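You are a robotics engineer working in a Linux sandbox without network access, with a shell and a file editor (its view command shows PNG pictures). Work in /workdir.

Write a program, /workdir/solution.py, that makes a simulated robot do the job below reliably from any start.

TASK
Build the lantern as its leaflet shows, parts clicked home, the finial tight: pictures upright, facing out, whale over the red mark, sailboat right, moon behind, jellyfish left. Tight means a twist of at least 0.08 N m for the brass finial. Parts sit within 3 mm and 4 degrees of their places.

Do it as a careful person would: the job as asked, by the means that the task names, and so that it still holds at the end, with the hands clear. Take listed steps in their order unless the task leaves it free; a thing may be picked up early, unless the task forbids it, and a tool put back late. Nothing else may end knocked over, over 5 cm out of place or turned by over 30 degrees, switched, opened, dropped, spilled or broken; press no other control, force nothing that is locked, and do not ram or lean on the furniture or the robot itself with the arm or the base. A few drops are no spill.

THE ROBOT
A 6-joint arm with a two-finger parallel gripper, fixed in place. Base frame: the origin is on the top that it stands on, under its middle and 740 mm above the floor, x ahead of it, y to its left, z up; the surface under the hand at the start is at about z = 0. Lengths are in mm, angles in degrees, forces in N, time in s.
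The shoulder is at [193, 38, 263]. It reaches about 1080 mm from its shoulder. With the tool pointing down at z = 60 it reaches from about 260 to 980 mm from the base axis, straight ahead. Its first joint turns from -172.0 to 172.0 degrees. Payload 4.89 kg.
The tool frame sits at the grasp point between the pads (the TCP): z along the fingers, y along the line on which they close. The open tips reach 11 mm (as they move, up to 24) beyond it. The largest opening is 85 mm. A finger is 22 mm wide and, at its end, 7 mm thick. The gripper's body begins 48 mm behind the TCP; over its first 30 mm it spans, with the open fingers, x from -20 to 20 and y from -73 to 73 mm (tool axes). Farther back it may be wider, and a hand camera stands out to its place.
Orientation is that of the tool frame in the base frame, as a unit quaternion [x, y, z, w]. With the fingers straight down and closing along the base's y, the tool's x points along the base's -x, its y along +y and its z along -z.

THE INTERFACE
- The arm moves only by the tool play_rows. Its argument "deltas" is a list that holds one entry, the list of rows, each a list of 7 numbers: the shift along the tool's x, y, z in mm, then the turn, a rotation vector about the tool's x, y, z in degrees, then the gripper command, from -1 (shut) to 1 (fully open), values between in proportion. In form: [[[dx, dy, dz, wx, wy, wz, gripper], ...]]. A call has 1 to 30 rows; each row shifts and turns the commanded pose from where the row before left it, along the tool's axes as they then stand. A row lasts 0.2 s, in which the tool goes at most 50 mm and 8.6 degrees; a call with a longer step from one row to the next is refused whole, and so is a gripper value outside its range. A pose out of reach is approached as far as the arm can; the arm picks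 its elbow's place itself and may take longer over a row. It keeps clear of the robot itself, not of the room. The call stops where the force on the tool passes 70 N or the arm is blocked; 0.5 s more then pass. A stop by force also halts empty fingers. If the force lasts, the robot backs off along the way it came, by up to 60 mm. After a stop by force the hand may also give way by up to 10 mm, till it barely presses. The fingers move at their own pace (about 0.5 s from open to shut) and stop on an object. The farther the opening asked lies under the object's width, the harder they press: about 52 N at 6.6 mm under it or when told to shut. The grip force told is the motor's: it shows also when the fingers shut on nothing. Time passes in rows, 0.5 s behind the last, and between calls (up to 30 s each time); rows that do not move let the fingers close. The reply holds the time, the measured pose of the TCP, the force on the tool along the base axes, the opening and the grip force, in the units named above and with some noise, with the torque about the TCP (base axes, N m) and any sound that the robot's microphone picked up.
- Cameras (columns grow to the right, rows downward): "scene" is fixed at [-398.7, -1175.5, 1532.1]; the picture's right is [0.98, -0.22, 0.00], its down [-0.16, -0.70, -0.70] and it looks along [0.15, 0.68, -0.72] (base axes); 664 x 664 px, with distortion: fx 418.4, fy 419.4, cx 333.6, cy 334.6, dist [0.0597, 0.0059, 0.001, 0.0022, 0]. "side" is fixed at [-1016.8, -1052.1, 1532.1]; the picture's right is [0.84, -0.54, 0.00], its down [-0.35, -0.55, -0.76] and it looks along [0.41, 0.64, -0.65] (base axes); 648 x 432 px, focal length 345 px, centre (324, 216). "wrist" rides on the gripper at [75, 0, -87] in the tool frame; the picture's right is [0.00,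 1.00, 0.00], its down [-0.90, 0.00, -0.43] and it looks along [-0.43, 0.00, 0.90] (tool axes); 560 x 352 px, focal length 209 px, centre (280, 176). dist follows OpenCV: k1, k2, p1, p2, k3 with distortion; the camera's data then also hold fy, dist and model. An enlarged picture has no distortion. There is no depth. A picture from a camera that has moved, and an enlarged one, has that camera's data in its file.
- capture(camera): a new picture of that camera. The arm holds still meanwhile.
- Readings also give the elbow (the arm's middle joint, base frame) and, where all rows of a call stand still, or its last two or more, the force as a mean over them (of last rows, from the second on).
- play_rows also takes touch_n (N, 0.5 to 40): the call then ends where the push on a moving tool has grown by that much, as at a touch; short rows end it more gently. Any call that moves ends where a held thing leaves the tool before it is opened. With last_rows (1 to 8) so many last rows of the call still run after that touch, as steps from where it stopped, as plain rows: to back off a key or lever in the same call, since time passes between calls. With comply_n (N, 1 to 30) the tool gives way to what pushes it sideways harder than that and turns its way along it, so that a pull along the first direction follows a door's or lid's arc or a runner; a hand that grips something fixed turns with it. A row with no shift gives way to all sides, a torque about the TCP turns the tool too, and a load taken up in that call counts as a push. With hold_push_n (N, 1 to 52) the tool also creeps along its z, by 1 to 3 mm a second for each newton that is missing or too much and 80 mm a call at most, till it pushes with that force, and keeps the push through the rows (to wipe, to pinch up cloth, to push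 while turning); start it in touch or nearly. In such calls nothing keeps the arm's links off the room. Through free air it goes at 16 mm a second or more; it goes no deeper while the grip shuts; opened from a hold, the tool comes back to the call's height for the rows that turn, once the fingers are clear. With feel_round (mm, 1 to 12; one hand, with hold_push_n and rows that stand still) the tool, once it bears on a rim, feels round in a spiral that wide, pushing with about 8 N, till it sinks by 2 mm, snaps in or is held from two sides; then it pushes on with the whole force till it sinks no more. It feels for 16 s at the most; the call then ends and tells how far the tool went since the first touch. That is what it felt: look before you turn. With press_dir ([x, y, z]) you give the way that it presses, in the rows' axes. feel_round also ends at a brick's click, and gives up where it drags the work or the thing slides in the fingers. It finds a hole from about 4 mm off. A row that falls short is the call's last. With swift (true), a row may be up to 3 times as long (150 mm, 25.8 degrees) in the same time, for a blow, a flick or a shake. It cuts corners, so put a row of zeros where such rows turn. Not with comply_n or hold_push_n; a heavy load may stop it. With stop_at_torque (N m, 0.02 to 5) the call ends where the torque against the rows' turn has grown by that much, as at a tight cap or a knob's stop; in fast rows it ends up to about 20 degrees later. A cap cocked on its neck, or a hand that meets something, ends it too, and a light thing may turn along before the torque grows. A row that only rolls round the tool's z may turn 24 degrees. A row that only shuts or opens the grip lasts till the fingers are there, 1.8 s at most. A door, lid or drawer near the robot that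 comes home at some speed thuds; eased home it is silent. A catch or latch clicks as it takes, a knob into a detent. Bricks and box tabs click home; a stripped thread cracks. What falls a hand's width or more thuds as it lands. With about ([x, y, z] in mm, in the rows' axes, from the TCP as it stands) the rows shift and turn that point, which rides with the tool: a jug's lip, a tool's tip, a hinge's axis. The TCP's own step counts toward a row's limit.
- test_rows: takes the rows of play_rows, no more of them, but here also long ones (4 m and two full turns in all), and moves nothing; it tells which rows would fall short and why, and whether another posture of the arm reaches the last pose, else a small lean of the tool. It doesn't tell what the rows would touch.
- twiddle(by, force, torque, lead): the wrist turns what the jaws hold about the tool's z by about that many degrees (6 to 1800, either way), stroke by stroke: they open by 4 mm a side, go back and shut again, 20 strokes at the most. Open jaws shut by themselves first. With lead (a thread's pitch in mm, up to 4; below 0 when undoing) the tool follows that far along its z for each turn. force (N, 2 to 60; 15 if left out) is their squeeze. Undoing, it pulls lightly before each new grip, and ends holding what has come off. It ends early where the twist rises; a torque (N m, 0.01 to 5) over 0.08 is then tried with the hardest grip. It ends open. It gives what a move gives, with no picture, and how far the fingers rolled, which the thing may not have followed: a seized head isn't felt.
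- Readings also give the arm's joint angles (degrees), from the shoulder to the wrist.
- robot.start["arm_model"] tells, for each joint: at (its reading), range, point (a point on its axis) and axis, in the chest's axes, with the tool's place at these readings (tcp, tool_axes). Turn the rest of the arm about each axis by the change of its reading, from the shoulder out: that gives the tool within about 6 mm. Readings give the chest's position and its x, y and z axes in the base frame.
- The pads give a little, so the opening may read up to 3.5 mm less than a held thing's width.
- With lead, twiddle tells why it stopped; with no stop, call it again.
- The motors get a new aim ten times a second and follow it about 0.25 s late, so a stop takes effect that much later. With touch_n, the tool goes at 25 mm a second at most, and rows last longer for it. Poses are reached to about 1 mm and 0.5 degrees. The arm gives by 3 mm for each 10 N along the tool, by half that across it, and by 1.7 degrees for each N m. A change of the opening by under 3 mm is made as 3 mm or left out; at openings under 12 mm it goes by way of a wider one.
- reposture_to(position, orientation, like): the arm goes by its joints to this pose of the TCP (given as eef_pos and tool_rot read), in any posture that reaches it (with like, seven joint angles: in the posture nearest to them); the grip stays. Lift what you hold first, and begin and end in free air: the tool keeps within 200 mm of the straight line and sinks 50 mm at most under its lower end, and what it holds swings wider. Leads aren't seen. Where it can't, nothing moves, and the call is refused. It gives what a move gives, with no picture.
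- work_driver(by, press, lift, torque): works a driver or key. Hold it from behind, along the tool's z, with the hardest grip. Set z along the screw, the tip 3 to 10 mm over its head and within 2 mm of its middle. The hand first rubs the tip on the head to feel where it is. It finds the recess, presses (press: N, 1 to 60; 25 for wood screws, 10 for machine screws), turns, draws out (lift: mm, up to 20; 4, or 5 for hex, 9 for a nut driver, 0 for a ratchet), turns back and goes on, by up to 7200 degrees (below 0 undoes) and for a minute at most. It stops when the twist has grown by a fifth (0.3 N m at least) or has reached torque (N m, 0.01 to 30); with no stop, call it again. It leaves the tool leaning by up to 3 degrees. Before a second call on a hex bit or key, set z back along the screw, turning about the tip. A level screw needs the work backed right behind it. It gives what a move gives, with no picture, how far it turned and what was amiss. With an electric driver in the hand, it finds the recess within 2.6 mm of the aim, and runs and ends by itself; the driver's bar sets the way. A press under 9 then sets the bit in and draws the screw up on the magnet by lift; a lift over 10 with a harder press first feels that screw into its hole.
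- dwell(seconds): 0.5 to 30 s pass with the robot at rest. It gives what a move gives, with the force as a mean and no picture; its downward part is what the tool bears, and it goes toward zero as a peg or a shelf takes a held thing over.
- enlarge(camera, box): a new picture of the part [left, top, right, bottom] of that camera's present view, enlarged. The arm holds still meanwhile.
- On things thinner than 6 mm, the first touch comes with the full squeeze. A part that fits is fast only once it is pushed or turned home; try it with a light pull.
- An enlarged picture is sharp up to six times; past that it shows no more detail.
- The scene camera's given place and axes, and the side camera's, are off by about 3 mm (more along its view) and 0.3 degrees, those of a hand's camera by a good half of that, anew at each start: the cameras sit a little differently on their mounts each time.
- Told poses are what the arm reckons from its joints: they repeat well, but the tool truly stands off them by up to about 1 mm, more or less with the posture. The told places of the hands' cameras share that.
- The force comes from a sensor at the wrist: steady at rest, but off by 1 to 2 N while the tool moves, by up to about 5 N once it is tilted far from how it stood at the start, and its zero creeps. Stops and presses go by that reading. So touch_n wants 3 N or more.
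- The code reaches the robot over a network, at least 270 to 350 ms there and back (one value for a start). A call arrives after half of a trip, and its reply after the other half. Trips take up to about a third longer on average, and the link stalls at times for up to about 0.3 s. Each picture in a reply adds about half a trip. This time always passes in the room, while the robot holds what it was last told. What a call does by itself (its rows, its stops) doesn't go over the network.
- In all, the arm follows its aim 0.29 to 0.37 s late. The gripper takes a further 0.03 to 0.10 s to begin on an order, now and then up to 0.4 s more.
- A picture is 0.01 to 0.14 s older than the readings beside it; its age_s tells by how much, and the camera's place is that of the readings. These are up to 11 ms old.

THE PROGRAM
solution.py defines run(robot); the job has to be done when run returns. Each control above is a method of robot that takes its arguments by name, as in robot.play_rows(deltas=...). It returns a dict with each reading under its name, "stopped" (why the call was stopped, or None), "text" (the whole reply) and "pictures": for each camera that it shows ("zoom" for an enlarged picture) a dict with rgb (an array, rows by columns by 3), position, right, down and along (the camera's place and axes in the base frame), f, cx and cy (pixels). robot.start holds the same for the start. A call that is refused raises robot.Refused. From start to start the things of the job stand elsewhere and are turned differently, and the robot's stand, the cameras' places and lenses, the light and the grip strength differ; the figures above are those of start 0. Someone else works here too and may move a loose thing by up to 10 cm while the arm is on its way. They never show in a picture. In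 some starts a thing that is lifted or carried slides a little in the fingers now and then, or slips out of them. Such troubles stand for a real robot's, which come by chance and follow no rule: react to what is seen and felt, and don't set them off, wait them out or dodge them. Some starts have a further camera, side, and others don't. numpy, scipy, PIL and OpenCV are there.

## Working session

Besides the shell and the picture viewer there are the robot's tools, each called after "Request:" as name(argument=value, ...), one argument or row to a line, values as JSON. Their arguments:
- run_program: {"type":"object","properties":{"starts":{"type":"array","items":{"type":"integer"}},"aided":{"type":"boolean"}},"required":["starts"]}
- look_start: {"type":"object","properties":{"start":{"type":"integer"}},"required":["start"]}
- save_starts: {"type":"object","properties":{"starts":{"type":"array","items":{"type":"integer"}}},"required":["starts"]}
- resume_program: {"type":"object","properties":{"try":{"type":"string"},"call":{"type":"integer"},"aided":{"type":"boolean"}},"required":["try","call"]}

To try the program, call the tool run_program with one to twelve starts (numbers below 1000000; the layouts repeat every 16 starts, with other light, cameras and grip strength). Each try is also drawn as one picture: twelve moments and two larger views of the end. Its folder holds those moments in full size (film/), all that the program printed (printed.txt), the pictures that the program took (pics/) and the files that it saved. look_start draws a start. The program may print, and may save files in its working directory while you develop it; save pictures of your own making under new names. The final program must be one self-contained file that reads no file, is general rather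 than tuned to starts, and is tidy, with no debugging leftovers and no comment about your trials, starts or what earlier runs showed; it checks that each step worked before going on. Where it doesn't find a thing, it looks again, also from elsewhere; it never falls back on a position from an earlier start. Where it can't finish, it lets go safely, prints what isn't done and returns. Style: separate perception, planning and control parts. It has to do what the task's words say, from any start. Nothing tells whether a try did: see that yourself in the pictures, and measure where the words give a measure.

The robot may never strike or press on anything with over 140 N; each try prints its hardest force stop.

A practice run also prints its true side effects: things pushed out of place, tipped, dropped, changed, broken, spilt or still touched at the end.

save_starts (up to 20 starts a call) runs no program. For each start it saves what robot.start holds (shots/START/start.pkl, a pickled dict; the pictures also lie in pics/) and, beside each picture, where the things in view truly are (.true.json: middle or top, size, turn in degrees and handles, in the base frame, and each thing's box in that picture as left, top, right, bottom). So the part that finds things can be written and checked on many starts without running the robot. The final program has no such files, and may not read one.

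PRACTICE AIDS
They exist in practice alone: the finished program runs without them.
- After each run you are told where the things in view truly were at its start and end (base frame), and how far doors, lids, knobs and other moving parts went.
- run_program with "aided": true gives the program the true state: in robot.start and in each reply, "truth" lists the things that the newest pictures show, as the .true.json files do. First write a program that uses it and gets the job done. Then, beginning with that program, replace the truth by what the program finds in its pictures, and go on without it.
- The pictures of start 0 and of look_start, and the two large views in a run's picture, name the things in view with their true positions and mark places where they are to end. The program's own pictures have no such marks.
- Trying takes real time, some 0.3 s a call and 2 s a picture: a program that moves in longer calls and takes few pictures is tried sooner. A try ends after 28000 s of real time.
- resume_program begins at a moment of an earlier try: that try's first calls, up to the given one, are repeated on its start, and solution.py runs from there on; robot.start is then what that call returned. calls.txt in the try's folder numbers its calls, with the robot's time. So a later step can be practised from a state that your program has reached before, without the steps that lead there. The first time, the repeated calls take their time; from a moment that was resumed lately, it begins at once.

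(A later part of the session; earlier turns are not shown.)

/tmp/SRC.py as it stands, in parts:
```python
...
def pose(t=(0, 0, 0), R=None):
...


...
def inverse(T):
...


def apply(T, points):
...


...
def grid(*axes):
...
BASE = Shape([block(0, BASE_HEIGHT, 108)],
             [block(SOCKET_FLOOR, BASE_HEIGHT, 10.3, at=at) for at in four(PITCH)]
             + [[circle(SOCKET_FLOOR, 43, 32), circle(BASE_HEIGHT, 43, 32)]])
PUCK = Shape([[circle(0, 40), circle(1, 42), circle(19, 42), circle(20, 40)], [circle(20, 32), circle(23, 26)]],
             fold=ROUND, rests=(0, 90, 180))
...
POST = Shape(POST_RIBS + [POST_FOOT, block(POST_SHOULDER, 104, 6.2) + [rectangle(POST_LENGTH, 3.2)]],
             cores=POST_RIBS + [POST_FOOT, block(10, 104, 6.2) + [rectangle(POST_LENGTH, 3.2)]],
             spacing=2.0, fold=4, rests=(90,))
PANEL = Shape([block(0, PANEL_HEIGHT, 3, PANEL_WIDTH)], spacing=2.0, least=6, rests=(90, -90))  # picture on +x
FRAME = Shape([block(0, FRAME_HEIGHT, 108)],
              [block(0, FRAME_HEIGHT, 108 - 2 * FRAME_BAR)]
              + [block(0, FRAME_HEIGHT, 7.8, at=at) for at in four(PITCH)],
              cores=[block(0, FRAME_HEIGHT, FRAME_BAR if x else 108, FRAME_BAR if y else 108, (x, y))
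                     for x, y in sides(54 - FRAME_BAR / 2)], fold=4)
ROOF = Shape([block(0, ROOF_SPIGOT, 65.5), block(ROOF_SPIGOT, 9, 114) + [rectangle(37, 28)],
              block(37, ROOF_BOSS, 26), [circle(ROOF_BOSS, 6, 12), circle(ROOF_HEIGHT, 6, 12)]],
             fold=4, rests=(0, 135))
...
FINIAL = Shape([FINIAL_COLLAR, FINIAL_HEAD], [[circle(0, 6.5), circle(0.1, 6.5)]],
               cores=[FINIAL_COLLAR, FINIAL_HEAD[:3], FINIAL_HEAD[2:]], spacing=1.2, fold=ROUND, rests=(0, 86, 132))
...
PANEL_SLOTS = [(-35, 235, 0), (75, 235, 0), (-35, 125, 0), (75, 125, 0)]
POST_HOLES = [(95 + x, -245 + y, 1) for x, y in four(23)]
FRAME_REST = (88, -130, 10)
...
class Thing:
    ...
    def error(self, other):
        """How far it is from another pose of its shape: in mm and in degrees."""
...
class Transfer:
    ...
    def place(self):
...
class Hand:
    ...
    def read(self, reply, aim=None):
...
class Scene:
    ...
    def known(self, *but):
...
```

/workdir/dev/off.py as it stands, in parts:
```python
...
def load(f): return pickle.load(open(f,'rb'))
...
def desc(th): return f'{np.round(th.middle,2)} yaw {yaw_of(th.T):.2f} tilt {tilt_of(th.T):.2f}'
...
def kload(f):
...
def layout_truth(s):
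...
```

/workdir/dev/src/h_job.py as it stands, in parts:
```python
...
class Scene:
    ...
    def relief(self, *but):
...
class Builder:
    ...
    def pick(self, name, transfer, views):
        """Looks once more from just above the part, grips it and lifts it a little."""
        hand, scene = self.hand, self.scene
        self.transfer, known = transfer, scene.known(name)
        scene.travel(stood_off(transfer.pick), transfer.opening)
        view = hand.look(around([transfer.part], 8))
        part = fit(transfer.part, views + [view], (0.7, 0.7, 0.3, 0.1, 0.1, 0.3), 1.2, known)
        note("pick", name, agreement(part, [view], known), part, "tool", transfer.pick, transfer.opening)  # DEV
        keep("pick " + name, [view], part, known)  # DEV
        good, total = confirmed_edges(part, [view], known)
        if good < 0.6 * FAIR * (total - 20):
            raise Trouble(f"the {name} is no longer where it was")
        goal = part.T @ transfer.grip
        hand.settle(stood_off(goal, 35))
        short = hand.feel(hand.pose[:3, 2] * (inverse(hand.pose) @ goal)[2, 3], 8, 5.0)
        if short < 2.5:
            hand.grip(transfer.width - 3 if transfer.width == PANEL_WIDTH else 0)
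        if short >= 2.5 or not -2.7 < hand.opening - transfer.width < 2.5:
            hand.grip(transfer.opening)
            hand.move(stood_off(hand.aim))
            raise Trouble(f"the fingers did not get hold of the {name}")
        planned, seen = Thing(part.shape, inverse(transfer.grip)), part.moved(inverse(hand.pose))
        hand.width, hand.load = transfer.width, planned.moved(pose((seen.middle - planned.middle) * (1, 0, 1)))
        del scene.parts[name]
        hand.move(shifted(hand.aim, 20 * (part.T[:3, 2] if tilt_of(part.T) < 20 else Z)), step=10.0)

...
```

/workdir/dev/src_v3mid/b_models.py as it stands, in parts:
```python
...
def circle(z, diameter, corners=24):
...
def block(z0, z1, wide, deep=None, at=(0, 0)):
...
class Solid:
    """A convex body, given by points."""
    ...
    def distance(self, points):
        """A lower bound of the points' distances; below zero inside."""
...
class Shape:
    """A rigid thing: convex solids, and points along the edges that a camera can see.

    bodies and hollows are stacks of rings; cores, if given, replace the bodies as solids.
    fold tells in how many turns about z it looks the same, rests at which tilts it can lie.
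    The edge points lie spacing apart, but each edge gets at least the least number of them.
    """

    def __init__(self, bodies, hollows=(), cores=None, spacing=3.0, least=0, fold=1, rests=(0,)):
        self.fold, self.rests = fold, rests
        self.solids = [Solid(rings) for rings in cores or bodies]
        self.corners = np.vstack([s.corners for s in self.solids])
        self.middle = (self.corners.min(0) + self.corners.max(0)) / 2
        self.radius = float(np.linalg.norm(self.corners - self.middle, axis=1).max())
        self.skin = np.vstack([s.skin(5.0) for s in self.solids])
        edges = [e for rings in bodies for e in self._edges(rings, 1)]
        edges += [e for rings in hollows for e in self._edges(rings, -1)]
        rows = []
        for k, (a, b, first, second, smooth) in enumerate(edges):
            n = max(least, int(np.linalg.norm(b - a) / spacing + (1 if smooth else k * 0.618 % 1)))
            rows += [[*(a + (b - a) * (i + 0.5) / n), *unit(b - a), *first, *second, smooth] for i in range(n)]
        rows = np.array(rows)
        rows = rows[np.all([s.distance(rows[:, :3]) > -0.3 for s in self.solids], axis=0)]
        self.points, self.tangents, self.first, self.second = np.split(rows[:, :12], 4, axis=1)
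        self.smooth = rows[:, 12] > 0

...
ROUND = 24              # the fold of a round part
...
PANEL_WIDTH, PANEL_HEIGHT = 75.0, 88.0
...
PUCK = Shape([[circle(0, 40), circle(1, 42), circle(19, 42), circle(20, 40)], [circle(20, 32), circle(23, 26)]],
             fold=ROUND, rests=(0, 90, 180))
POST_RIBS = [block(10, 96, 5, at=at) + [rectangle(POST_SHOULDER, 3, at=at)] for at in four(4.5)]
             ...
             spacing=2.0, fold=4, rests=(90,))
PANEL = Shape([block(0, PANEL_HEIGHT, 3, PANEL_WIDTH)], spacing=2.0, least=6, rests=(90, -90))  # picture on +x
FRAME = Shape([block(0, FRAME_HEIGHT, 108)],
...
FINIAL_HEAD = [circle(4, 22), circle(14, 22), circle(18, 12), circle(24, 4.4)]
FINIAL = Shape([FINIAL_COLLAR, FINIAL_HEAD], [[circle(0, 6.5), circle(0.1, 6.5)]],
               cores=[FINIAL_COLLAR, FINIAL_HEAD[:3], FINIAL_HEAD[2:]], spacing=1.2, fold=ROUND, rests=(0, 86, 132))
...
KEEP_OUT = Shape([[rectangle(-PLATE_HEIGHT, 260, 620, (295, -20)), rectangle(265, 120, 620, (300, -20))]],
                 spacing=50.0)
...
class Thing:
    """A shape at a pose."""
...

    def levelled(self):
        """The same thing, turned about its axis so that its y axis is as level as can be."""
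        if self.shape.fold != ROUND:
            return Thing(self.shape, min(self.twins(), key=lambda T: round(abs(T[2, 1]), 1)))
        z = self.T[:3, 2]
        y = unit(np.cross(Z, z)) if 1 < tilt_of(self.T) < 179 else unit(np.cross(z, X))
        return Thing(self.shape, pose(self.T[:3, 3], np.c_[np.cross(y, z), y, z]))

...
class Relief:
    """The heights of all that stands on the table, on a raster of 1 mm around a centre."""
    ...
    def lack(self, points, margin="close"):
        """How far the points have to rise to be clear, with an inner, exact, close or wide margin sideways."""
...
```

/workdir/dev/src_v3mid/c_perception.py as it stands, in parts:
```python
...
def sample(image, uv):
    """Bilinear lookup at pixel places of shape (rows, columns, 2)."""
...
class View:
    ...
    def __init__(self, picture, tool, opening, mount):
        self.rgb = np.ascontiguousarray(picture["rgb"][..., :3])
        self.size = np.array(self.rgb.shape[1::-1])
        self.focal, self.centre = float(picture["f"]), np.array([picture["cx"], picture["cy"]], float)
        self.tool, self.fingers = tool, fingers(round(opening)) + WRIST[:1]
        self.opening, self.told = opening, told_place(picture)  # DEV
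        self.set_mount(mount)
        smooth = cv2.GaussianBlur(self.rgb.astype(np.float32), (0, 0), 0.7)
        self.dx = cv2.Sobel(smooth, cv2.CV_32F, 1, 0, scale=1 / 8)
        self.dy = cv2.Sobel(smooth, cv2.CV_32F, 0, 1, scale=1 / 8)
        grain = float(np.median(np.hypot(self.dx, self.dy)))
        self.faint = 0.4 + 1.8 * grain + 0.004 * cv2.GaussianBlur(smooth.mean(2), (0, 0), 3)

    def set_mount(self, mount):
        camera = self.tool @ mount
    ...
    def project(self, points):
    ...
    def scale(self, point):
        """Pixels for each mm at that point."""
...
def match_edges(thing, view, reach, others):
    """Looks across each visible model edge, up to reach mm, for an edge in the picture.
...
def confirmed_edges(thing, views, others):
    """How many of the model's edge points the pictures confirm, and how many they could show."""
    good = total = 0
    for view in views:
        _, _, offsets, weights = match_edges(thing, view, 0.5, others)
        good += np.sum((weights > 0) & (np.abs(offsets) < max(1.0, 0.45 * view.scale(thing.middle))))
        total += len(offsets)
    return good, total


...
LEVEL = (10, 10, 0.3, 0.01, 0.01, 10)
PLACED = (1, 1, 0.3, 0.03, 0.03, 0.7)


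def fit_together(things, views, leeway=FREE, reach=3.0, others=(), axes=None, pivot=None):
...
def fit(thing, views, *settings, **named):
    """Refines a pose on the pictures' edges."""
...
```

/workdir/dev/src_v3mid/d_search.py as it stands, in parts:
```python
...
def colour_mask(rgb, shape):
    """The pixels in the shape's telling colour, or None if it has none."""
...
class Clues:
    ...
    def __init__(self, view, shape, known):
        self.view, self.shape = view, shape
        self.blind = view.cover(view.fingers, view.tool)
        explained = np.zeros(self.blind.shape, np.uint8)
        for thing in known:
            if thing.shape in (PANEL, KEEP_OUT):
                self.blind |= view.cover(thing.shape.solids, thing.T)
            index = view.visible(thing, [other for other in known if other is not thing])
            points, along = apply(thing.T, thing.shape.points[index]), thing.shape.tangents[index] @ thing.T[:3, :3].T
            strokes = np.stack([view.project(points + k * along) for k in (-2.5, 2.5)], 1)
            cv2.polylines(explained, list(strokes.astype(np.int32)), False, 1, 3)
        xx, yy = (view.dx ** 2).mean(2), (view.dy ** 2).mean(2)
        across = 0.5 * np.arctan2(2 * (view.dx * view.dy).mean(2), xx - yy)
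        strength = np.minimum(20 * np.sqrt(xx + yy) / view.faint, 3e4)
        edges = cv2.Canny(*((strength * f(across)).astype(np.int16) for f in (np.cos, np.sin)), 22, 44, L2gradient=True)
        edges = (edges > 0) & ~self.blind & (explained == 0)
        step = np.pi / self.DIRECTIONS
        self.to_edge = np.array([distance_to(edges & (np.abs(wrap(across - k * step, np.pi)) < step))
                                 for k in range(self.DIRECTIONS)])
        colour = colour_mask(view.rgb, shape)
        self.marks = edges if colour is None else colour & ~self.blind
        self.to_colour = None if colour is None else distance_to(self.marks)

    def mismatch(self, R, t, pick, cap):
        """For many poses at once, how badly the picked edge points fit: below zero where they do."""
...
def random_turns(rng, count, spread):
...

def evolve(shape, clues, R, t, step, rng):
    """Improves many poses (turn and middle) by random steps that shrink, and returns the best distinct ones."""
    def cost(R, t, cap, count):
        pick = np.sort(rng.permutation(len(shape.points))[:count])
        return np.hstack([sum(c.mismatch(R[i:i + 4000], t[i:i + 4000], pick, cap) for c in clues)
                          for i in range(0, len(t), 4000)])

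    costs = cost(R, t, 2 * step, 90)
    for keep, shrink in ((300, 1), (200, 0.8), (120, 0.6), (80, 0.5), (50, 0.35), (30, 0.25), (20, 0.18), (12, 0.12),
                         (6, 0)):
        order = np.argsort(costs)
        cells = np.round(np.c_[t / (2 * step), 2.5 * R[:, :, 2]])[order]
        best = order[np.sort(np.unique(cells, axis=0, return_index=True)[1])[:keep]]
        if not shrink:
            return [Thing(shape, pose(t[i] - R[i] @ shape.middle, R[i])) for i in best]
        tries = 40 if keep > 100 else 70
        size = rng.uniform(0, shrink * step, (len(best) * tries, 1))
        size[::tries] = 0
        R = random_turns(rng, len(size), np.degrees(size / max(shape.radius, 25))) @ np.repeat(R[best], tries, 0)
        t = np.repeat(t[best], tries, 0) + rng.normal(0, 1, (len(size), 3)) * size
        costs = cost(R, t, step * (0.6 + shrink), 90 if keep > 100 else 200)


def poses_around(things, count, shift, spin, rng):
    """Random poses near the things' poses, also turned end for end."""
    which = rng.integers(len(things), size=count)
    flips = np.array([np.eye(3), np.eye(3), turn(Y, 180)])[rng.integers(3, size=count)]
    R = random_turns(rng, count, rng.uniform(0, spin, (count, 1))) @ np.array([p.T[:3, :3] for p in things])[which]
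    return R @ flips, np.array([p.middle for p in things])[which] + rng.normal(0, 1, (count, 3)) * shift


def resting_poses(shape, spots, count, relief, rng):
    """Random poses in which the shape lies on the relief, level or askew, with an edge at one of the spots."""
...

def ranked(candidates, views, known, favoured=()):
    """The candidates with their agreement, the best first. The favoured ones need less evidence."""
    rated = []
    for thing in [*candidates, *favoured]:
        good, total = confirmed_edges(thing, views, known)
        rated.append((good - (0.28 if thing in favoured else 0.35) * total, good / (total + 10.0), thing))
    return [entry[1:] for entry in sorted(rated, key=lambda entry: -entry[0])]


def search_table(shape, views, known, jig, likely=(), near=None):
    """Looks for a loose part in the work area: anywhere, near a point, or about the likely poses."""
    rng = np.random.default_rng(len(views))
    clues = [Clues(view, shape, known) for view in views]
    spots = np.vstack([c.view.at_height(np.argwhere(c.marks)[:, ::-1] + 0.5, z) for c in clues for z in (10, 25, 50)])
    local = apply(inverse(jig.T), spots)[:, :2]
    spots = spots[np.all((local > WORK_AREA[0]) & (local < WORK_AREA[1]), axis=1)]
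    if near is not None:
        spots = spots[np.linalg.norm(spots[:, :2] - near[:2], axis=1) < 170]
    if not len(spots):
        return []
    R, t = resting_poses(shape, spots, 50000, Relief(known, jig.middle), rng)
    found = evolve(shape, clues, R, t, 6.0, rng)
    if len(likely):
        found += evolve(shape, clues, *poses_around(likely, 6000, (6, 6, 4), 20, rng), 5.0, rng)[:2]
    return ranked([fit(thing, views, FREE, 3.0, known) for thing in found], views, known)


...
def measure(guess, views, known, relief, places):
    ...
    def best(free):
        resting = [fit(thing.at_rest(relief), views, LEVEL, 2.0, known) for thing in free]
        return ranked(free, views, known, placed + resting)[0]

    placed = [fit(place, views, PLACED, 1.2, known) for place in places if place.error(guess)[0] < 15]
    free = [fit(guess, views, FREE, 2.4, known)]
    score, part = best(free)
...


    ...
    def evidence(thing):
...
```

View /tmp/m.png

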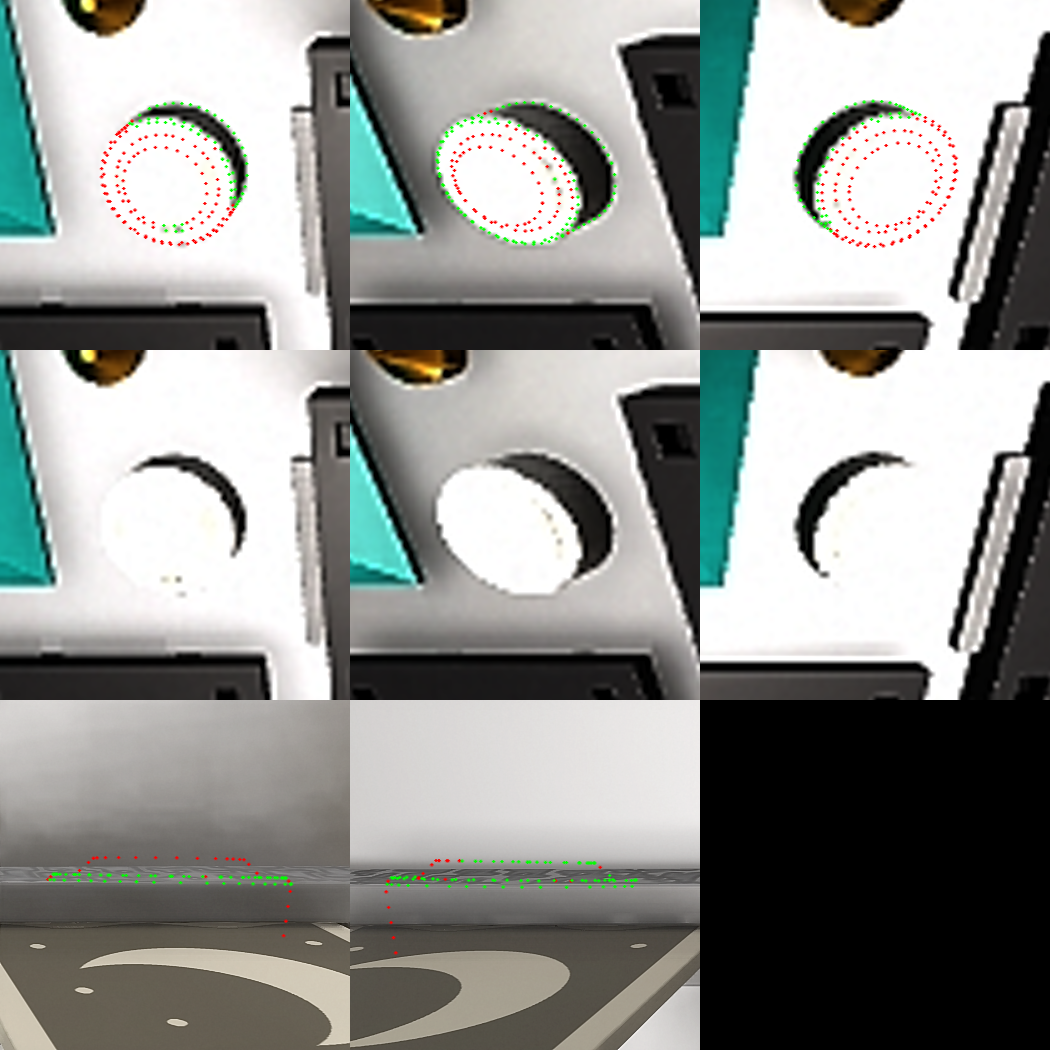

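```bash
cd /workdir/dev; python3 - <<'EOF'
p='src/b_models.py'; s=open(p).read()
s=s.replace('''    fold tells in how many turns about z it looks the same, rests at which tilts it can lie.
''','''    fold tells in how many turns about z it looks the same, rests at which tilts it can lie,
    pale whether it may be burnt out in a picture.
''')
s=s.replace('''least=0, fold=1, rests=(0,)):
        self.fold, self.rests = fold, rests
        self.solids = [Solid(rings) for rings in cores or bodies]
''','''least=0, fold=1, rests=(0,), pale=False):
        self.fold, self.rests, self.pale = fold, rests, pale
        self.solids = [Solid(rings) for rings in cores or bodies]
        self.hollows = [Solid(rings) for rings in hollows]
''')
s=s.replace("             fold=ROUND, rests=(0, 90, 180))","             fold=ROUND, rests=(0, 90, 180), pale=True)")
s=s.replace("PANEL = Shape([block(0, PANEL_HEIGHT, 3, PANEL_WIDTH)], spacing=2.0, least=6, rests=(90, -90))  # picture on +x",
"PANEL = Shape([block(0, PANEL_HEIGHT, 3, PANEL_WIDTH)],      # the picture is on its +x face\n              spacing=2.0, least=6, rests=(90, -90), pale=True)")
s=s.replace("[[circle(0, 6.5), circle(0.1, 6.5)]]","[[circle(0, 6.5), circle(13, 6.5)]]")
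s=s.replace('''    def levelled(self):''','''    def depth(self, points):
        """How deep the points lie in its material; below zero outside."""
        points = apply(inverse(self.T), points)
        inside = np.max([-solid.distance(points) for solid in self.shape.solids], axis=0)
        return np.min([inside] + [hollow.distance(points) for hollow in self.shape.hollows], axis=0)

    def has_room(self, others):
        """Whether it keeps out of the table and the other things, given that it may be some 3 mm off."""
        skin, meetings = apply(self.T, self.shape.skin), []
        for other in others:
            if other.shape is not KEEP_OUT and self.error_bound(other) < 0:
                theirs = apply(other.T, other.shape.skin)
                meetings += [(other, skin[other.depth(skin) > -3], 1), (self, theirs[self.depth(theirs) > -3], -1)]
        return skin[:, 2].min() > -3 and any(
            all(thing.depth(points + side * shift).max(initial=0) < 0.9 for thing, points, side in meetings)
            for shift in grid(*[(0, -2.2, 2.2)] * 3))

    def error_bound(self, other):
        return np.linalg.norm(self.middle - other.middle) - self.shape.radius - other.shape.radius

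    def levelled(self):''')
s=s.replace('''            if other.shape is not KEEP_OUT and self.error_bound(other) < 0:
''','''            apart = np.linalg.norm(self.middle - other.middle) > self.shape.radius + other.shape.radius
            if other.shape is not KEEP_OUT and not apart:
''')
s=s.replace('''    def error_bound(self, other):
        return np.linalg.norm(self.middle - other.middle) - self.shape.radius - other.shape.radius

''','')
open(p,'w').write(s)
EOF
cat > t16.py <<'EOF'
# has_room on all examined poses of the saved runs
exec(open('/workdir/dev/off.py').read())
n=0;t0=time.time()
for f in sorted(glob.glob('../runs/01[467]*/k*examine*')):
    d=load(f); mk=lambda x: Thing(globals()[x[0]],x[1])
    th=mk(d['thing']); known=[mk(k) for k in d['known']]; n+=1
    sup=Relief(known,known[1].middle).lack(apply(th.T,th.shape.skin)) if n%5==0 else 0
    if not th.has_room(known) or sup<-3: print(f,desc(th),sup)
print(n,(time.time()-t0)/n)
EOF
python3 t16.py
```

```text
../runs/014_start0/k006_examine_LED_puck.pkl [ 235.17 -489.92   28.39] yaw 0.05 tilt 0.00 0
../runs/014_start0/k007_examine_post_1.pkl [ 353.27 -711.53   62.94] yaw 0.06 tilt 0.02 0
../runs/014_start1/k006_examine_LED_puck.pkl [ 235.18 -488.63   27.6 ] yaw 33.54 tilt 1.08 11.306858883715488
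../runs/014_start1/k007_examine_LED_puck.pkl [ 234.86 -488.54   27.81] yaw 33.45 tilt 0.80 0
../runs/014_start1/k008_examine_LED_puck.pkl [ 234.54 -488.51   28.23] yaw 0.10 tilt 0.00 0
../runs/014_start1/k009_examine_post_1.pkl [ 353.12 -711.32   63.14] yaw 0.06 tilt 0.25 0
../runs/014_start1/k017_examine_post_3.pkl [ 307.09 -711.65   63.11] yaw 0.07 tilt 0.18 0
../runs/014_start1/k021_examine_post_4.pkl [ 307.2  -757.89   63.04] yaw -1.17 tilt 0.35 0
../runs/014_start1/k025_examine_panel_1.pkl [ 200.13 -254.69   53.24] yaw 0.11 tilt 0.00 0
../runs/014_start1/k028_examine_whale_panel.pkl [ 200.43 -254.37   53.21] yaw 0.37 tilt 0.00 0
../runs/014_start1/k032_examine_panel_2.pkl [ 310.21 -254.72   53.48] yaw 0.13 tilt 0.00 0
../runs/014_start1/k033_examine_panel_3.pkl [ 200.32 -364.79   53.1 ] yaw 0.14 tilt 0.00 14.94170427610255
../runs/014_start1/k034_examine_panel_4.pkl [ 310.3  -364.7    53.32] yaw 0.16 tilt 0.00 0
../runs/014_start1/k056_examine_sailboat_panel.pkl [ 310.8  -365.26   53.49] yaw 0.00 tilt 0.00 0
../runs/014_start1/k060_examine_moon_panel.pkl [ 200.39 -364.8    53.31] yaw 0.16 tilt 0.00 0
../runs/014_start1/k064_examine_jellyfish_panel.pkl [ 310.18 -254.81   53.39] yaw 0.12 tilt 0.00 0
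../runs/014_start1/k076_examine_top_frame.pkl [ 235.04 -489.64  120.61] yaw 0.69 tilt 0.02 0
../runs/014_start11/k006_examine_LED_puck.pkl [ 235.23 -489.86   28.39] yaw -0.00 tilt 0.00 0
../runs/014_start11/k007_examine_post_1.pkl [ 353.44 -712.02   62.93] yaw -0.07 tilt 0.26 0
../runs/014_start11/k023_examine_panel_1.pkl [ 200.65 -254.87   53.62] yaw 0.00 tilt 0.01 14.335263946574228
../runs/014_start11/k027_examine_panel_2.pkl [ 310.6  -254.64   53.54] yaw 0.17 tilt 0.01 0
../runs/014_start11/k028_examine_panel_3.pkl [ 200.68 -364.93   53.43] yaw 0.07 tilt 0.01 0
../runs/014_start11/k029_examine_panel_4.pkl [ 310.73 -364.74   53.38] yaw 0.13 tilt 0.01 0
../runs/014_start11/k033_examine_moon_panel.pkl [ 200.86 -365.11   53.45] yaw 0.08 tilt 0.01 0
../runs/014_start11/k037_examine_jellyfish_panel.pkl [ 310.8  -254.69   53.83] yaw 0.13 tilt 0.00 0
../runs/014_start11/k044_examine_top_frame.pkl [ 235.72 -489.69  120.86] yaw 0.29 tilt 0.01 0
../runs/014_start11/k056_examine_finial.pkl [ 235.95 -490.94  181.94] yaw -0.70 tilt 0.02 0
../runs/014_start12/k006_examine_LED_puck.pkl [ 234.64 -489.83   28.3 ] yaw 0.08 tilt 0.00 0
../runs/014_start12/k015_examine_post_3.pkl [ 306.98 -711.37   63.06] yaw 0.17 tilt 0.01 0
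../runs/014_start12/k019_examine_post_4.pkl [ 307.11 -757.43   62.95] yaw 0.04 tilt 0.01 0
../runs/014_start12/k023_examine_panel_1.pkl [ 200.08 -254.73   53.43] yaw 0.12 tilt 0.00 0
../runs/014_start12/k027_examine_panel_2.pkl [ 310.08 -254.84   53.22] yaw 0.05 tilt 0.00 14.822990638629763
../runs/014_start12/k028_examine_panel_3.pkl [ 200.03 -364.92   53.07] yaw 0.07 tilt 0.01 0
../runs/014_start12/k029_examine_panel_4.pkl [ 309.96 -364.81   53.43] yaw 0.03 tilt 0.00 0
../runs/014_start12/k033_examine_moon_panel.pkl [ 200.09 -364.9    53.57] yaw 0.07 tilt 0.01 0
../runs/014_start12/k037_examine_jellyfish_panel.pkl [ 310.16 -254.83   53.59] yaw -0.01 tilt 0.00 0
../runs/014_start12/k044_examine_top_frame.pkl [ 234.86 -488.8   120.71] yaw 0.09 tilt 0.01 0
../runs/014_start14/k006_examine_LED_puck.pkl [ 235.3  -489.31   28.4 ] yaw -0.10 tilt 0.00 0
../runs/014_start14/k007_examine_post_1.pkl [ 353.1  -711.76   63.05] yaw -0.03 tilt 0.02 0
../runs/014_start14/k011_examine_post_2.pkl [ 353.21 -757.64   63.04] yaw 0.01 tilt 0.01 9.013747831823363
../runs/014_start14/k015_examine_post_3.pkl [ 307.07 -711.69   63.14] yaw -0.02 tilt 0.02 0
../runs/014_start14/k023_examine_panel_1.pkl [ 200.16 -254.58   53.64] yaw 0.01 tilt 0.00 0
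../runs/014_start14/k027_examine_panel_2.pkl [ 310.08 -254.48   53.62] yaw 0.03 tilt 0.00 0
../runs/014_start14/k028_examine_panel_3.pkl [ 200.32 -364.49   53.46] yaw -0.00 tilt 0.00 0
../runs/014_start14/k029_examine_panel_4.pkl [ 310.27 -364.58   53.62] yaw -0.02 tilt 0.00 14.426498920840384
../runs/014_start14/k033_examine_moon_panel.pkl [ 200.2  -364.58   53.39] yaw -0.01 tilt 0.00 0
../runs/014_start14/k037_examine_jellyfish_panel.pkl [ 310.1  -254.58   53.59] yaw 0.02 tilt 0.00 0
../runs/014_start14/k044_examine_top_frame.pkl [ 235.24 -489.66  120.68] yaw 0.13 tilt 0.00 0
../runs/014_start14/k053_examine_finial.pkl [ 234.9  -489.39  182.04] yaw 6.60 tilt 0.00 0
../runs/014_start3/k009_examine_LED_puck.pkl [ 234.96 -489.26   28.3 ] yaw 0.01 tilt 0.00 10.214139454434061
../runs/014_start3/k010_examine_post_1.pkl [ 352.98 -712.08   63.04] yaw 0.01 tilt 0.01 0
../runs/014_start3/k014_examine_post_2.pkl [ 352.92 -758.07   63.09] yaw 0.00 tilt 0.01 0
../runs/014_start3/k022_examine_post_4.pkl [ 307.01 -757.62   63.2 ] yaw -0.08 tilt 0.01 0
../runs/014_start3/k026_examine_panel_1.pkl [ 200.27 -254.99   53.54] yaw 0.09 tilt 0.00 0
../runs/014_start3/k030_examine_panel_2.pkl [ 310.17 -254.75   53.62] yaw 0.08 tilt 0.00 0
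../runs/014_start3/k031_examine_panel_3.pkl [ 200.04 -364.76   53.74] yaw 0.03 tilt 0.00 0
../runs/014_start3/k032_examine_panel_4.pkl [ 310.17 -364.65   53.47] yaw 0.06 tilt 0.00 0
../runs/014_start3/k036_examine_moon_panel.pkl [ 200.4  -364.83   53.25] yaw 0.03 tilt 0.00 14.75806382729387
../runs/014_start3/k040_examine_jellyfish_panel.pkl [ 310.28 -254.7    53.44] yaw 0.07 tilt 0.00 0
../runs/014_start3/k047_examine_top_frame.pkl [ 234.08 -489.54  120.87] yaw 0.12 tilt 0.01 6.715162408299477
../runs/014_start4/k006_examine_LED_puck.pkl [ 235.21 -490.32   28.36] yaw 0.08 tilt 0.00 10.165655858996157
../runs/014_start4/k007_examine_post_1.pkl [ 353.26 -711.94   63.17] yaw 0.01 tilt 0.01 0
../runs/014_start4/k011_examine_post_2.pkl [ 353.31 -757.93   63.13] yaw 0.08 tilt 0.01 0
../runs/014_start4/k015_examine_post_3.pkl [ 307.32 -712.     63.07] yaw 0.00 tilt 0.01 8.955504798110345
../runs/014_start4/k019_examine_post_4.pkl [ 307.27 -758.27   63.05] yaw 0.01 tilt 0.01 0
../runs/014_start4/k023_examine_panel_1.pkl [ 200.12 -254.73   53.46] yaw 0.07 tilt 0.00 0
../runs/014_start4/k027_examine_panel_2.pkl [ 310.26 -254.67   53.41] yaw 0.16 tilt 0.01 0
../runs/014_start4/k028_examine_panel_3.pkl [ 200.3  -365.04   53.47] yaw 0.07 tilt 0.01 0
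../runs/014_start4/k029_examine_panel_4.pkl [ 310.04 -364.83   53.35] yaw 0.13 tilt 0.00 0
../runs/014_start4/k033_examine_moon_panel.pkl [ 200.12 -365.     53.41] yaw 0.06 tilt 0.01 14.606204128853568
../runs/014_start4/k037_examine_jellyfish_panel.pkl [ 310.   -254.96   53.21] yaw 0.15 tilt 0.01 0
../runs/014_start4/k044_examine_top_frame.pkl [ 234.65 -490.27  121.07] yaw 0.17 tilt 0.01 6.524248055550075
../runs/014_start7/k009_examine_LED_puck.pkl [ 235.23 -489.67   28.53] yaw -0.06 tilt 0.00 0
../runs/014_start7/k010_examine_post_1.pkl [ 353.22 -712.38   63.29] yaw -0.11 tilt 0.02 0
../runs/014_start7/k014_examine_post_2.pkl [ 353.03 -758.76   63.02] yaw -0.14 tilt 0.02 0
../runs/014_start7/k018_examine_post_3.pkl [ 307.16 -712.38   63.05] yaw -0.14 tilt 0.02 0
../runs/014_start7/k022_examine_post_4.pkl [ 307.13 -758.32   63.29] yaw -0.12 tilt 0.02 0
../runs/014_start7/k026_examine_panel_1.pkl [ 200.23 -255.58   53.48] yaw -0.07 tilt 0.00 14.579547155736627
../runs/014_start7/k030_examine_panel_2.pkl [ 310.25 -255.21   53.35] yaw -0.03 tilt 0.00 0
../runs/014_start7/k031_examine_panel_3.pkl [ 200.2  -365.36   53.36] yaw -0.07 tilt 0.00 0
../runs/014_start7/k032_examine_panel_4.pkl [ 310.34 -365.36   53.38] yaw -0.02 tilt 0.00 0
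../runs/014_start7/k036_examine_moon_panel.pkl [ 200.16 -365.35   53.56] yaw -0.04 tilt 0.00 0
../runs/014_start7/k040_examine_jellyfish_panel.pkl [ 310.31 -255.34   53.25] yaw -0.04 tilt 0.00 0
../runs/014_start7/k047_examine_top_frame.pkl [ 234.79 -489.4   120.98] yaw -0.23 tilt 0.01 0
../runs/014_start9/k006_examine_LED_puck.pkl [ 235.14 -489.56   28.48] yaw -0.01 tilt 0.00 10.037572336945821
../runs/014_start9/k007_examine_post_1.pkl [ 353.54 -712.26   63.22] yaw 0.04 tilt 0.04 0
../runs/014_start9/k011_examine_post_2.pkl [ 353.45 -758.51   63.  ] yaw 0.03 tilt 0.04 0
../runs/014_start9/k015_examine_post_3.pkl [ 307.42 -712.3    62.96] yaw 0.07 tilt 0.04 9.060067464216027
../runs/014_start9/k018_examine_post_3.pkl [ 194.33 -448.18   71.27] yaw -0.14 tilt 0.20 0
../runs/014_start9/k019_examine_post_4.pkl [ 307.53 -758.15   63.24] yaw 0.08 tilt 0.04 0
../runs/014_start9/k023_examine_panel_1.pkl [ 199.26 -255.18   53.83] yaw 0.05 tilt 0.52 0
../runs/014_start9/k027_examine_panel_2.pkl [ 309.67 -255.13   53.58] yaw -0.04 tilt 0.00 0
../runs/014_start9/k028_examine_panel_3.pkl [ 199.82 -365.04   53.67] yaw 0.05 tilt 0.01 0
../runs/014_start9/k029_examine_panel_4.pkl [ 309.91 -364.97   53.68] yaw -0.17 tilt 0.00 0
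../runs/016_start0/k006_examine_LED_puck.pkl [ 235.   -490.1    28.36] yaw 0.06 tilt 0.00 0
../runs/016_start0/k007_examine_post_1.pkl [ 353.35 -711.82   63.06] yaw 0.04 tilt 0.02 0
../runs/016_start0/k011_examine_post_2.pkl [ 353.46 -757.99   62.98] yaw 0.03 tilt 0.01 0
../runs/016_start0/k015_examine_post_3.pkl [ 307.41 -711.64   63.03] yaw 0.03 tilt 0.01 0
../runs/016_start0/k019_examine_post_4.pkl [ 307.22 -757.64   63.2 ] yaw 0.04 tilt 0.01 0
../runs/016_start0/k023_examine_panel_1.pkl [ 200.16 -255.05   53.39] yaw 0.03 tilt 0.01 14.627140528989498
../runs/016_start0/k027_examine_panel_2.pkl [ 310.06 -254.82   53.37] yaw 0.14 tilt 0.01 0
../runs/016_start0/k028_examine_panel_3.pkl [ 200.31 -365.05   53.42] yaw 0.08 tilt 0.00 0
../runs/016_start0/k029_examine_panel_4.pkl [ 310.05 -364.83   53.31] yaw 0.16 tilt 0.01 0
../runs/016_start0/k033_examine_moon_panel.pkl [ 200.31 -365.09   53.2 ] yaw 0.06 tilt 0.01 0
../runs/016_start0/k037_examine_jellyfish_panel.pkl [ 310.09 -255.     53.24] yaw 0.16 tilt 0.01 0
../runs/016_start0/k044_examine_top_frame.pkl [ 235.22 -490.14  120.8 ] yaw -0.42 tilt 0.00 0
../runs/016_start3/k009_examine_LED_puck.pkl [ 234.82 -489.21   28.4 ] yaw 0.10 tilt 0.00 0
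../runs/016_start3/k010_examine_post_1.pkl [ 352.98 -711.43   63.21] yaw 0.11 tilt 0.01 0
../runs/016_start3/k014_examine_post_2.pkl [ 353.02 -757.46   62.97] yaw 0.13 tilt 0.01 0
../runs/016_start3/k018_examine_post_3.pkl [ 306.92 -712.02   63.03] yaw 0.03 tilt 0.02 0
../runs/016_start3/k022_examine_post_4.pkl [ 306.86 -758.15   63.02] yaw 0.04 tilt 0.12 0
../runs/016_start3/k026_examine_panel_1.pkl [ 200.32 -254.88   53.64] yaw 0.05 tilt 0.00 14.364280152684987
../runs/016_start3/k030_examine_panel_2.pkl [ 310.23 -254.67   53.47] yaw 0.11 tilt 0.00 0
../runs/016_start3/k031_examine_panel_3.pkl [ 200.24 -365.07   53.46] yaw 0.08 tilt 0.00 0
../runs/016_start3/k032_examine_panel_4.pkl [ 310.21 -364.82   53.56] yaw 0.16 tilt 0.00 0
../runs/016_start3/k036_examine_moon_panel.pkl [ 200.17 -364.98   53.55] yaw 0.07 tilt 0.00 0
../runs/016_start3/k040_examine_jellyfish_panel.pkl [ 310.16 -254.83   53.59] yaw 0.12 tilt 0.00 0
../runs/016_start3/k047_examine_top_frame.pkl [ 234.49 -489.58  120.88] yaw -0.10 tilt 0.01 0
../runs/016_start9/k006_examine_LED_puck.pkl [ 235.52 -489.17   28.56] yaw 0.09 tilt 0.00 0
../runs/016_start9/k007_examine_post_1.pkl [ 353.63 -712.04   63.23] yaw 0.09 tilt 0.05 8.787704547696645
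../runs/016_start9/k011_examine_post_2.pkl [ 353.6  -757.5    63.14] yaw 0.11 tilt 0.05 0
../runs/016_start9/k015_examine_post_3.pkl [ 307.61 -712.03   63.3 ] yaw 0.04 tilt 0.04 0
../runs/016_start9/k019_examine_post_4.pkl [ 307.74 -757.87   63.15] yaw 0.14 tilt 0.04 0
../runs/016_start9/k023_examine_panel_1.pkl [ 199.78 -255.23   53.76] yaw 0.05 tilt 0.01 0
../runs/016_start9/k027_examine_panel_2.pkl [ 309.75 -255.01   53.83] yaw -0.01 tilt 0.00 14.188282255534011
../runs/016_start9/k028_examine_panel_3.pkl [ 199.88 -365.29   54.04] yaw 0.08 tilt 0.27 0
../runs/016_start9/k029_examine_panel_4.pkl [ 309.79 -365.23   53.77] yaw -0.13 tilt 0.01 0
../runs/016_start9/k032_examine_sailboat_panel.pkl [ 310.08 -365.12   53.59] yaw -0.10 tilt 0.00 0
../runs/016_start9/k036_examine_moon_panel.pkl [ 199.93 -365.3    53.82] yaw 0.09 tilt 0.01 14.201921328835747
../runs/016_start9/k040_examine_jellyfish_panel.pkl [ 309.85 -255.24   53.76] yaw -0.04 tilt 0.00 0
../runs/016_start9/k050_examine_top_frame.pkl [ 235.03 -490.25  121.26] yaw -0.01 tilt 0.37 0
../runs/017_start10/k003_examine_LED_puck.pkl [ 197.22 -363.38   26.74] yaw 172.51 tilt 100.78 0
../runs/017_start13/k010_examine_LED_puck.pkl [ 234.68 -488.81   28.23] yaw -0.17 tilt 0.00 0
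../runs/017_start13/k027_examine_post_3.pkl [ 307.01 -711.18   63.  ] yaw -0.04 tilt 0.02 9.028934854233277
../runs/017_start5/k009_examine_LED_puck.pkl [ 235.4  -488.46   28.38] yaw 0.24 tilt 0.00 0
../runs/017_start5/k010_examine_LED_puck.pkl [ 235.28 -488.46   28.29] yaw 0.23 tilt 0.00 10.275626706711634
../runs/017_start5/k011_examine_LED_puck.pkl [ 235.33 -488.43   28.37] yaw 0.22 tilt 0.00 0
../runs/017_start5/k059_examine_panel_1.pkl [ 200.37 -254.7    53.22] yaw 0.19 tilt 0.00 14.84511717623523
../runs/017_start5/k063_examine_panel_2.pkl [ 310.22 -254.25   53.71] yaw 0.16 tilt 0.00 0
../runs/017_start5/k064_examine_panel_3.pkl [ 200.28 -364.36   53.31] yaw 0.27 tilt 0.00 0
../runs/017_start5/k065_examine_panel_4.pkl [ 310.23 -364.2    53.52] yaw 0.29 tilt 0.01 0
../runs/017_start8/k006_examine_LED_puck.pkl [ 235.97 -491.88   30.18] yaw -179.21 tilt 1.65 0
../runs/017_start8/k007_examine_LED_puck.pkl [ 235.75 -491.35   28.39] yaw -0.12 tilt 0.00 0
../runs/017_start8/k013_examine_post_2.pkl [ 354.87 -759.99   63.19] yaw 0.08 tilt 0.47 0
../runs/017_start8/k022_examine_post_3.pkl [ 308.53 -713.47   63.1 ] yaw -0.02 tilt 0.03 0
../runs/017_start8/k029_examine_post_4.pkl [ 308.82 -759.73   62.9 ] yaw 0.06 tilt 0.03 0
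../runs/017_start8/k033_examine_panel_1.pkl [ 199.7  -256.03   53.13] yaw 0.07 tilt 0.01 0
../runs/017_start8/k037_examine_panel_2.pkl [ 310.13 -255.95   53.12] yaw 0.22 tilt 0.01 0
../runs/017_start8/k038_examine_panel_3.pkl [ 199.85 -366.17   53.25] yaw 0.05 tilt 0.02 0
../runs/017_start8/k039_examine_panel_4.pkl [ 310.41 -365.96   53.23] yaw 0.21 tilt 0.01 14.5855565331971
../runs/017_start8/k045_examine_sailboat_panel.pkl [ 222.25 -532.98   72.93] yaw -24.03 tilt 179.43 0
437 0.023446139263615728
```

```bash
cd /workdir/dev; python3 - <<'EOF'
p='src/b_models.py'; s=open(p).read()
s=s.replace('''        self.skin = np.vstack([s.skin(5.0) for s in self.solids])
''','''        self.skin = np.vstack([s.skin(5.0) for s in self.solids])
        for hollow in self.hollows:
            self.skin = self.skin[hollow.distance(self.skin) > 0.01]
''')
open(p,'w').write(s)
EOF
python3 t16.py | tail -20
```

```text
../runs/017_start10/k003_examine_LED_puck.pkl [ 197.22 -363.38   26.74] yaw 172.51 tilt 100.78 0
../runs/017_start8/k045_examine_sailboat_panel.pkl [ 222.25 -532.98   72.93] yaw -24.03 tilt 179.43 0
437 0.018611111411786462
```

```bash
cd /workdir/dev; python3 - <<'EOF'
p='src/c_perception.py'; s=open(p).read()
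s=s.replace('''        self.faint = 0.4 + 1.8 * grain + 0.004 * cv2.GaussianBlur(smooth.mean(2), (0, 0), 3)
''','''        self.faint = 0.4 + 1.8 * grain + 0.004 * cv2.GaussianBlur(smooth.mean(2), (0, 0), 3)
        self.burnt = cv2.erode((smooth.min(2) > 247).astype(np.float32), np.ones((3, 3), np.uint8))
''')
s=s.replace('''        _, _, offsets, weights = match_edges(thing, view, 0.5, others)
        good += np.sum((weights > 0) & (np.abs(offsets) < max(1.0, 0.45 * view.scale(thing.middle))))
        total += len(offsets)
''','''        points, _, offsets, weights = match_edges(thing, view, 0.5, others)
        confirmed = (weights > 0) & (np.abs(offsets) < max(1.0, 0.45 * view.scale(thing.middle)))
        good, total = good + confirmed.sum(), total + len(points)
        if thing.shape.pale and not confirmed.all():
            total -= 0.8 * sample(view.burnt, view.project(points[None, ~confirmed])).sum()
''')
open(p,'w').write(s)
p='src/d_search.py'; s=open(p).read()
s=s.replace('''        colour = colour_mask(view.rgb, shape)
        self.marks =''','''        if shape.pale:
            self.blind |= view.burnt > 0
        colour = colour_mask(view.rgb, shape)
        self.marks =''')
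old=s[s.index("def evolve("):s.index("def poses_around(")]
new='''def evolve(shape, clues, R, t, step, rng, relief=None):
    """Improves many poses (turn and middle) by random steps that shrink, and returns the best distinct ones.

    With a relief, they have to stay on it, and the results lie in different places.
    """
    def misfit(R, t, pick, cap):
        total = sum(c.mismatch(R, t, pick, cap) for c in clues)
        if relief is not None:
            lack = relief.lack(skin @ np.swapaxes(R, 1, 2) + t[:, None], "inner")
            total += 0.02 * len(clues) * np.clip(np.abs(lack) - 5, 0, 10)
        return total

    def cost(R, t, cap, count):
        pick = np.sort(rng.permutation(len(shape.points))[:count])
        return np.hstack([misfit(R[i:i + 4000], t[i:i + 4000], pick, cap) for i in range(0, len(t), 4000)])

    skin = shape.skin[rng.permutation(len(shape.skin))[:80]] - shape.middle
    costs = cost(R, t, 2 * step, 90)
    for keep, shrink in ((300, 1), (200, 0.8), (120, 0.6), (80, 0.5), (50, 0.35), (30, 0.25), (20, 0.18), (12, 0.12),
                         (6, 0)):
        order = np.argsort(costs)
        cells = np.round(np.c_[t / (2 * step), 2.5 * R[:, :, 2]])[order]
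        best = order[np.sort(np.unique(cells, axis=0, return_index=True)[1])][:1000]
        if relief is not None:
            rivals = np.tril(np.linalg.norm(t[best, None] - t[best], axis=2) < 30, -1).sum(1)
            best = best[rivals < keep / 3]
        best = best[:keep]
        if not shrink:
            return [Thing(shape, pose(t[i] - R[i] @ shape.middle, R[i])) for i in best]
        tries = 40 if keep > 100 else 70
        size = rng.uniform(0, shrink * step, (len(best) * tries, 1))
        size[::tries] = 0
        R = random_turns(rng, len(size), np.degrees(size / max(shape.radius, 25))) @ np.repeat(R[best], tries, 0)
        t = np.repeat(t[best], tries, 0) + rng.normal(0, 1, (len(size), 3)) * size
        costs = cost(R, t, step * (0.6 + shrink), 90 if keep > 100 else 200)


'''
s=s.replace(old,new)
old=s[s.index("def ranked("):s.index("def search_table(")]
new='''def ranked(candidates, views, known, relief, favoured=()):
    """The possible candidates with their agreement, the best first. The favoured ones need less evidence."""
    rated = []
    for thing in [*candidates, *favoured]:
        if relief.lack(apply(thing.T, thing.shape.skin)) > -5 and thing.has_room(known):
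            good, total = confirmed_edges(thing, views, known)
            rated.append((good - (0.28 if thing in favoured else 0.35) * total, good / (total + 10.0), thing))
    return [entry[1:] for entry in sorted(rated, key=lambda entry: -entry[0])]


'''
s=s.replace(old,new)
s=s.replace('''    R, t = resting_poses(shape, spots, 50000, Relief(known, jig.middle), rng)
    found = evolve(shape, clues, R, t, 6.0, rng)
''','''    relief = Relief([thing for thing in known if thing.shape is not KEEP_OUT], jig.middle)
    found = evolve(shape, clues, *resting_poses(shape, spots, 50000, relief, rng), 6.0, rng, relief)
''')
s=s.replace("for thing in found], views, known)\n","for thing in found], views, known, relief)\n")
s=s.replace("        return ranked(free, views, known, placed + resting)[0]","        return [*ranked(free, views, known, relief, placed + resting), (0.0, guess)][0]")
s=s.replace('''    placed = [fit(place, views, PLACED, 1.2, known) for place in places if place.error(guess)[0] < 15]
''','''    placed = [fit(place, views, leeway, 1.2, known) for place in places if place.error(guess)[0] < 15
              for leeway in (PLACED, PLACED_LOOSELY)]
''')
open(p,'w').write(s)
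p='src/c_perception.py'; s=open(p).read()
s=s.replace("PLACED = (1, 1, 0.3, 0.03, 0.03, 0.7)\n","PLACED = (1, 1, 0.3, 0.03, 0.03, 0.7)\nPLACED_LOOSELY = (1, 1, 1, 0.4, 0.4, 0.7)\n")
open(p,'w').write(s)
p='src/h_job.py'; s=open(p).read()
s=s.replace('''        part = fit(transfer.part, views + [view], (0.7, 0.7, 0.3, 0.1, 0.1, 0.3), 1.2, known)
''','''        part = fit(transfer.part, views + [view], (0.7, 0.7, 0.3, 0.1, 0.1, 0.3), 1.2, known)
        part = fit(part, [view], (0.3, 0.3, 0.05, 0.02, 0.02, 0.05), 1.2, known)
''')
open(p,'w').write(s)
EOF
cat > t17.py <<'EOF'
# survey regression
exec(open('/workdir/dev/off.py').read())
import re
for f in sorted(sum([glob.glob(f'../runs/{p}/k002_survey.pkl') for p in sys.argv[1:]],[])):
    vs,jig,_,tr=kload(f); s=int(re.search(r'start(\d+)',f)[1]); tr=layout_truth(s)
    known=[Thing(KEEP_OUT,jig.T),jig,Thing(BASE,jig.T),Thing(FRAME,jig.T@pose(FRAME_REST))]+[Thing(POST,jig.T@pose(a)) for a in POST_HOLES]+[Thing(PANEL,jig.T@pose(a)) for a in PANEL_SLOTS]
    out=f[8:-16]; t0=time.time()
    for key,sh in (('lantern roof',ROOF),('brass finial',FINIAL),('led puck',PUCK)):
        r=search_table(sh,vs,known,jig)
        if not r: out+=' | none'; continue
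        sc,p=r[0]; e=np.linalg.norm(p.middle-tr[key]['centre']); rival=max([s2 for s2,q in r if q.error(p)[0]>20],default=0)
        out+=f' | {sc:.2f} e{e:.0f} rival {rival:.2f}'+(' BAD' if e>10 else ''); known.append(p)
    print(out,f'{time.time()-t0:.0f}s',flush=True)
EOF
export OMP_NUM_THREADS=1 OPENBLAS_NUM_THREADS=1
python3 t17.py '014_*' > /tmp/o1 2>&1 & python3 t17.py '017_start[18]*' '007_start[26]' '010_start2' > /tmp/o2 2>&1; wait; cat /tmp/o1 /tmp/o2
```

```text
014_start0 | 0.80 e2 rival 0.24 | 0.76 e1 rival 0.00 | 0.72 e1 rival 0.47 17s
014_start1 | 0.82 e1 rival 0.00 | 0.83 e1 rival 0.00 | 0.66 e1 rival 0.59 19s
014_start11 | 0.75 e3 rival 0.00 | 0.41 e5 rival 0.00 | 0.71 e2 rival 0.43 17s
014_start12 | 0.74 e1 rival 0.00 | 0.58 e4 rival 0.00 | 0.67 e1 rival 0.00 17s
014_start14 | 0.78 e1 rival 0.00 | 0.77 e0 rival 0.00 | 0.77 e1 rival 0.35 16s
014_start3 | 0.81 e1 rival 0.00 | 0.61 e3 rival 0.00 | 0.70 e1 rival 0.44 17s
014_start4 | 0.71 e2 rival 0.29 | 0.49 e2 rival 0.00 | 0.76 e1 rival 0.44 16s
014_start5 | 0.79 e5 rival 0.00 | 0.78 e5 rival 0.00 | 0.77 e5 rival 0.54 13s
014_start7 | 0.77 e3 rival 0.00 | 0.62 e2 rival 0.00 | 0.70 e1 rival 0.42 15s
014_start9 | 0.80 e1 rival 0.18 | 0.79 e2 rival 0.00 | 0.76 e1 rival 0.59 15s
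017_start10 | 0.84 e1 rival 0.00 | 0.84 e1 rival 0.00 | 0.68 e1 rival 0.40 17s
017_start13 | 0.82 e1 rival 0.00 | 0.80 e1 rival 0.00 | 0.76 e2 rival 0.44 18s
017_start8 | 0.76 e4 rival 0.28 | 0.67 e5 rival 0.00 | 0.61 e3 rival 0.30 17s
```

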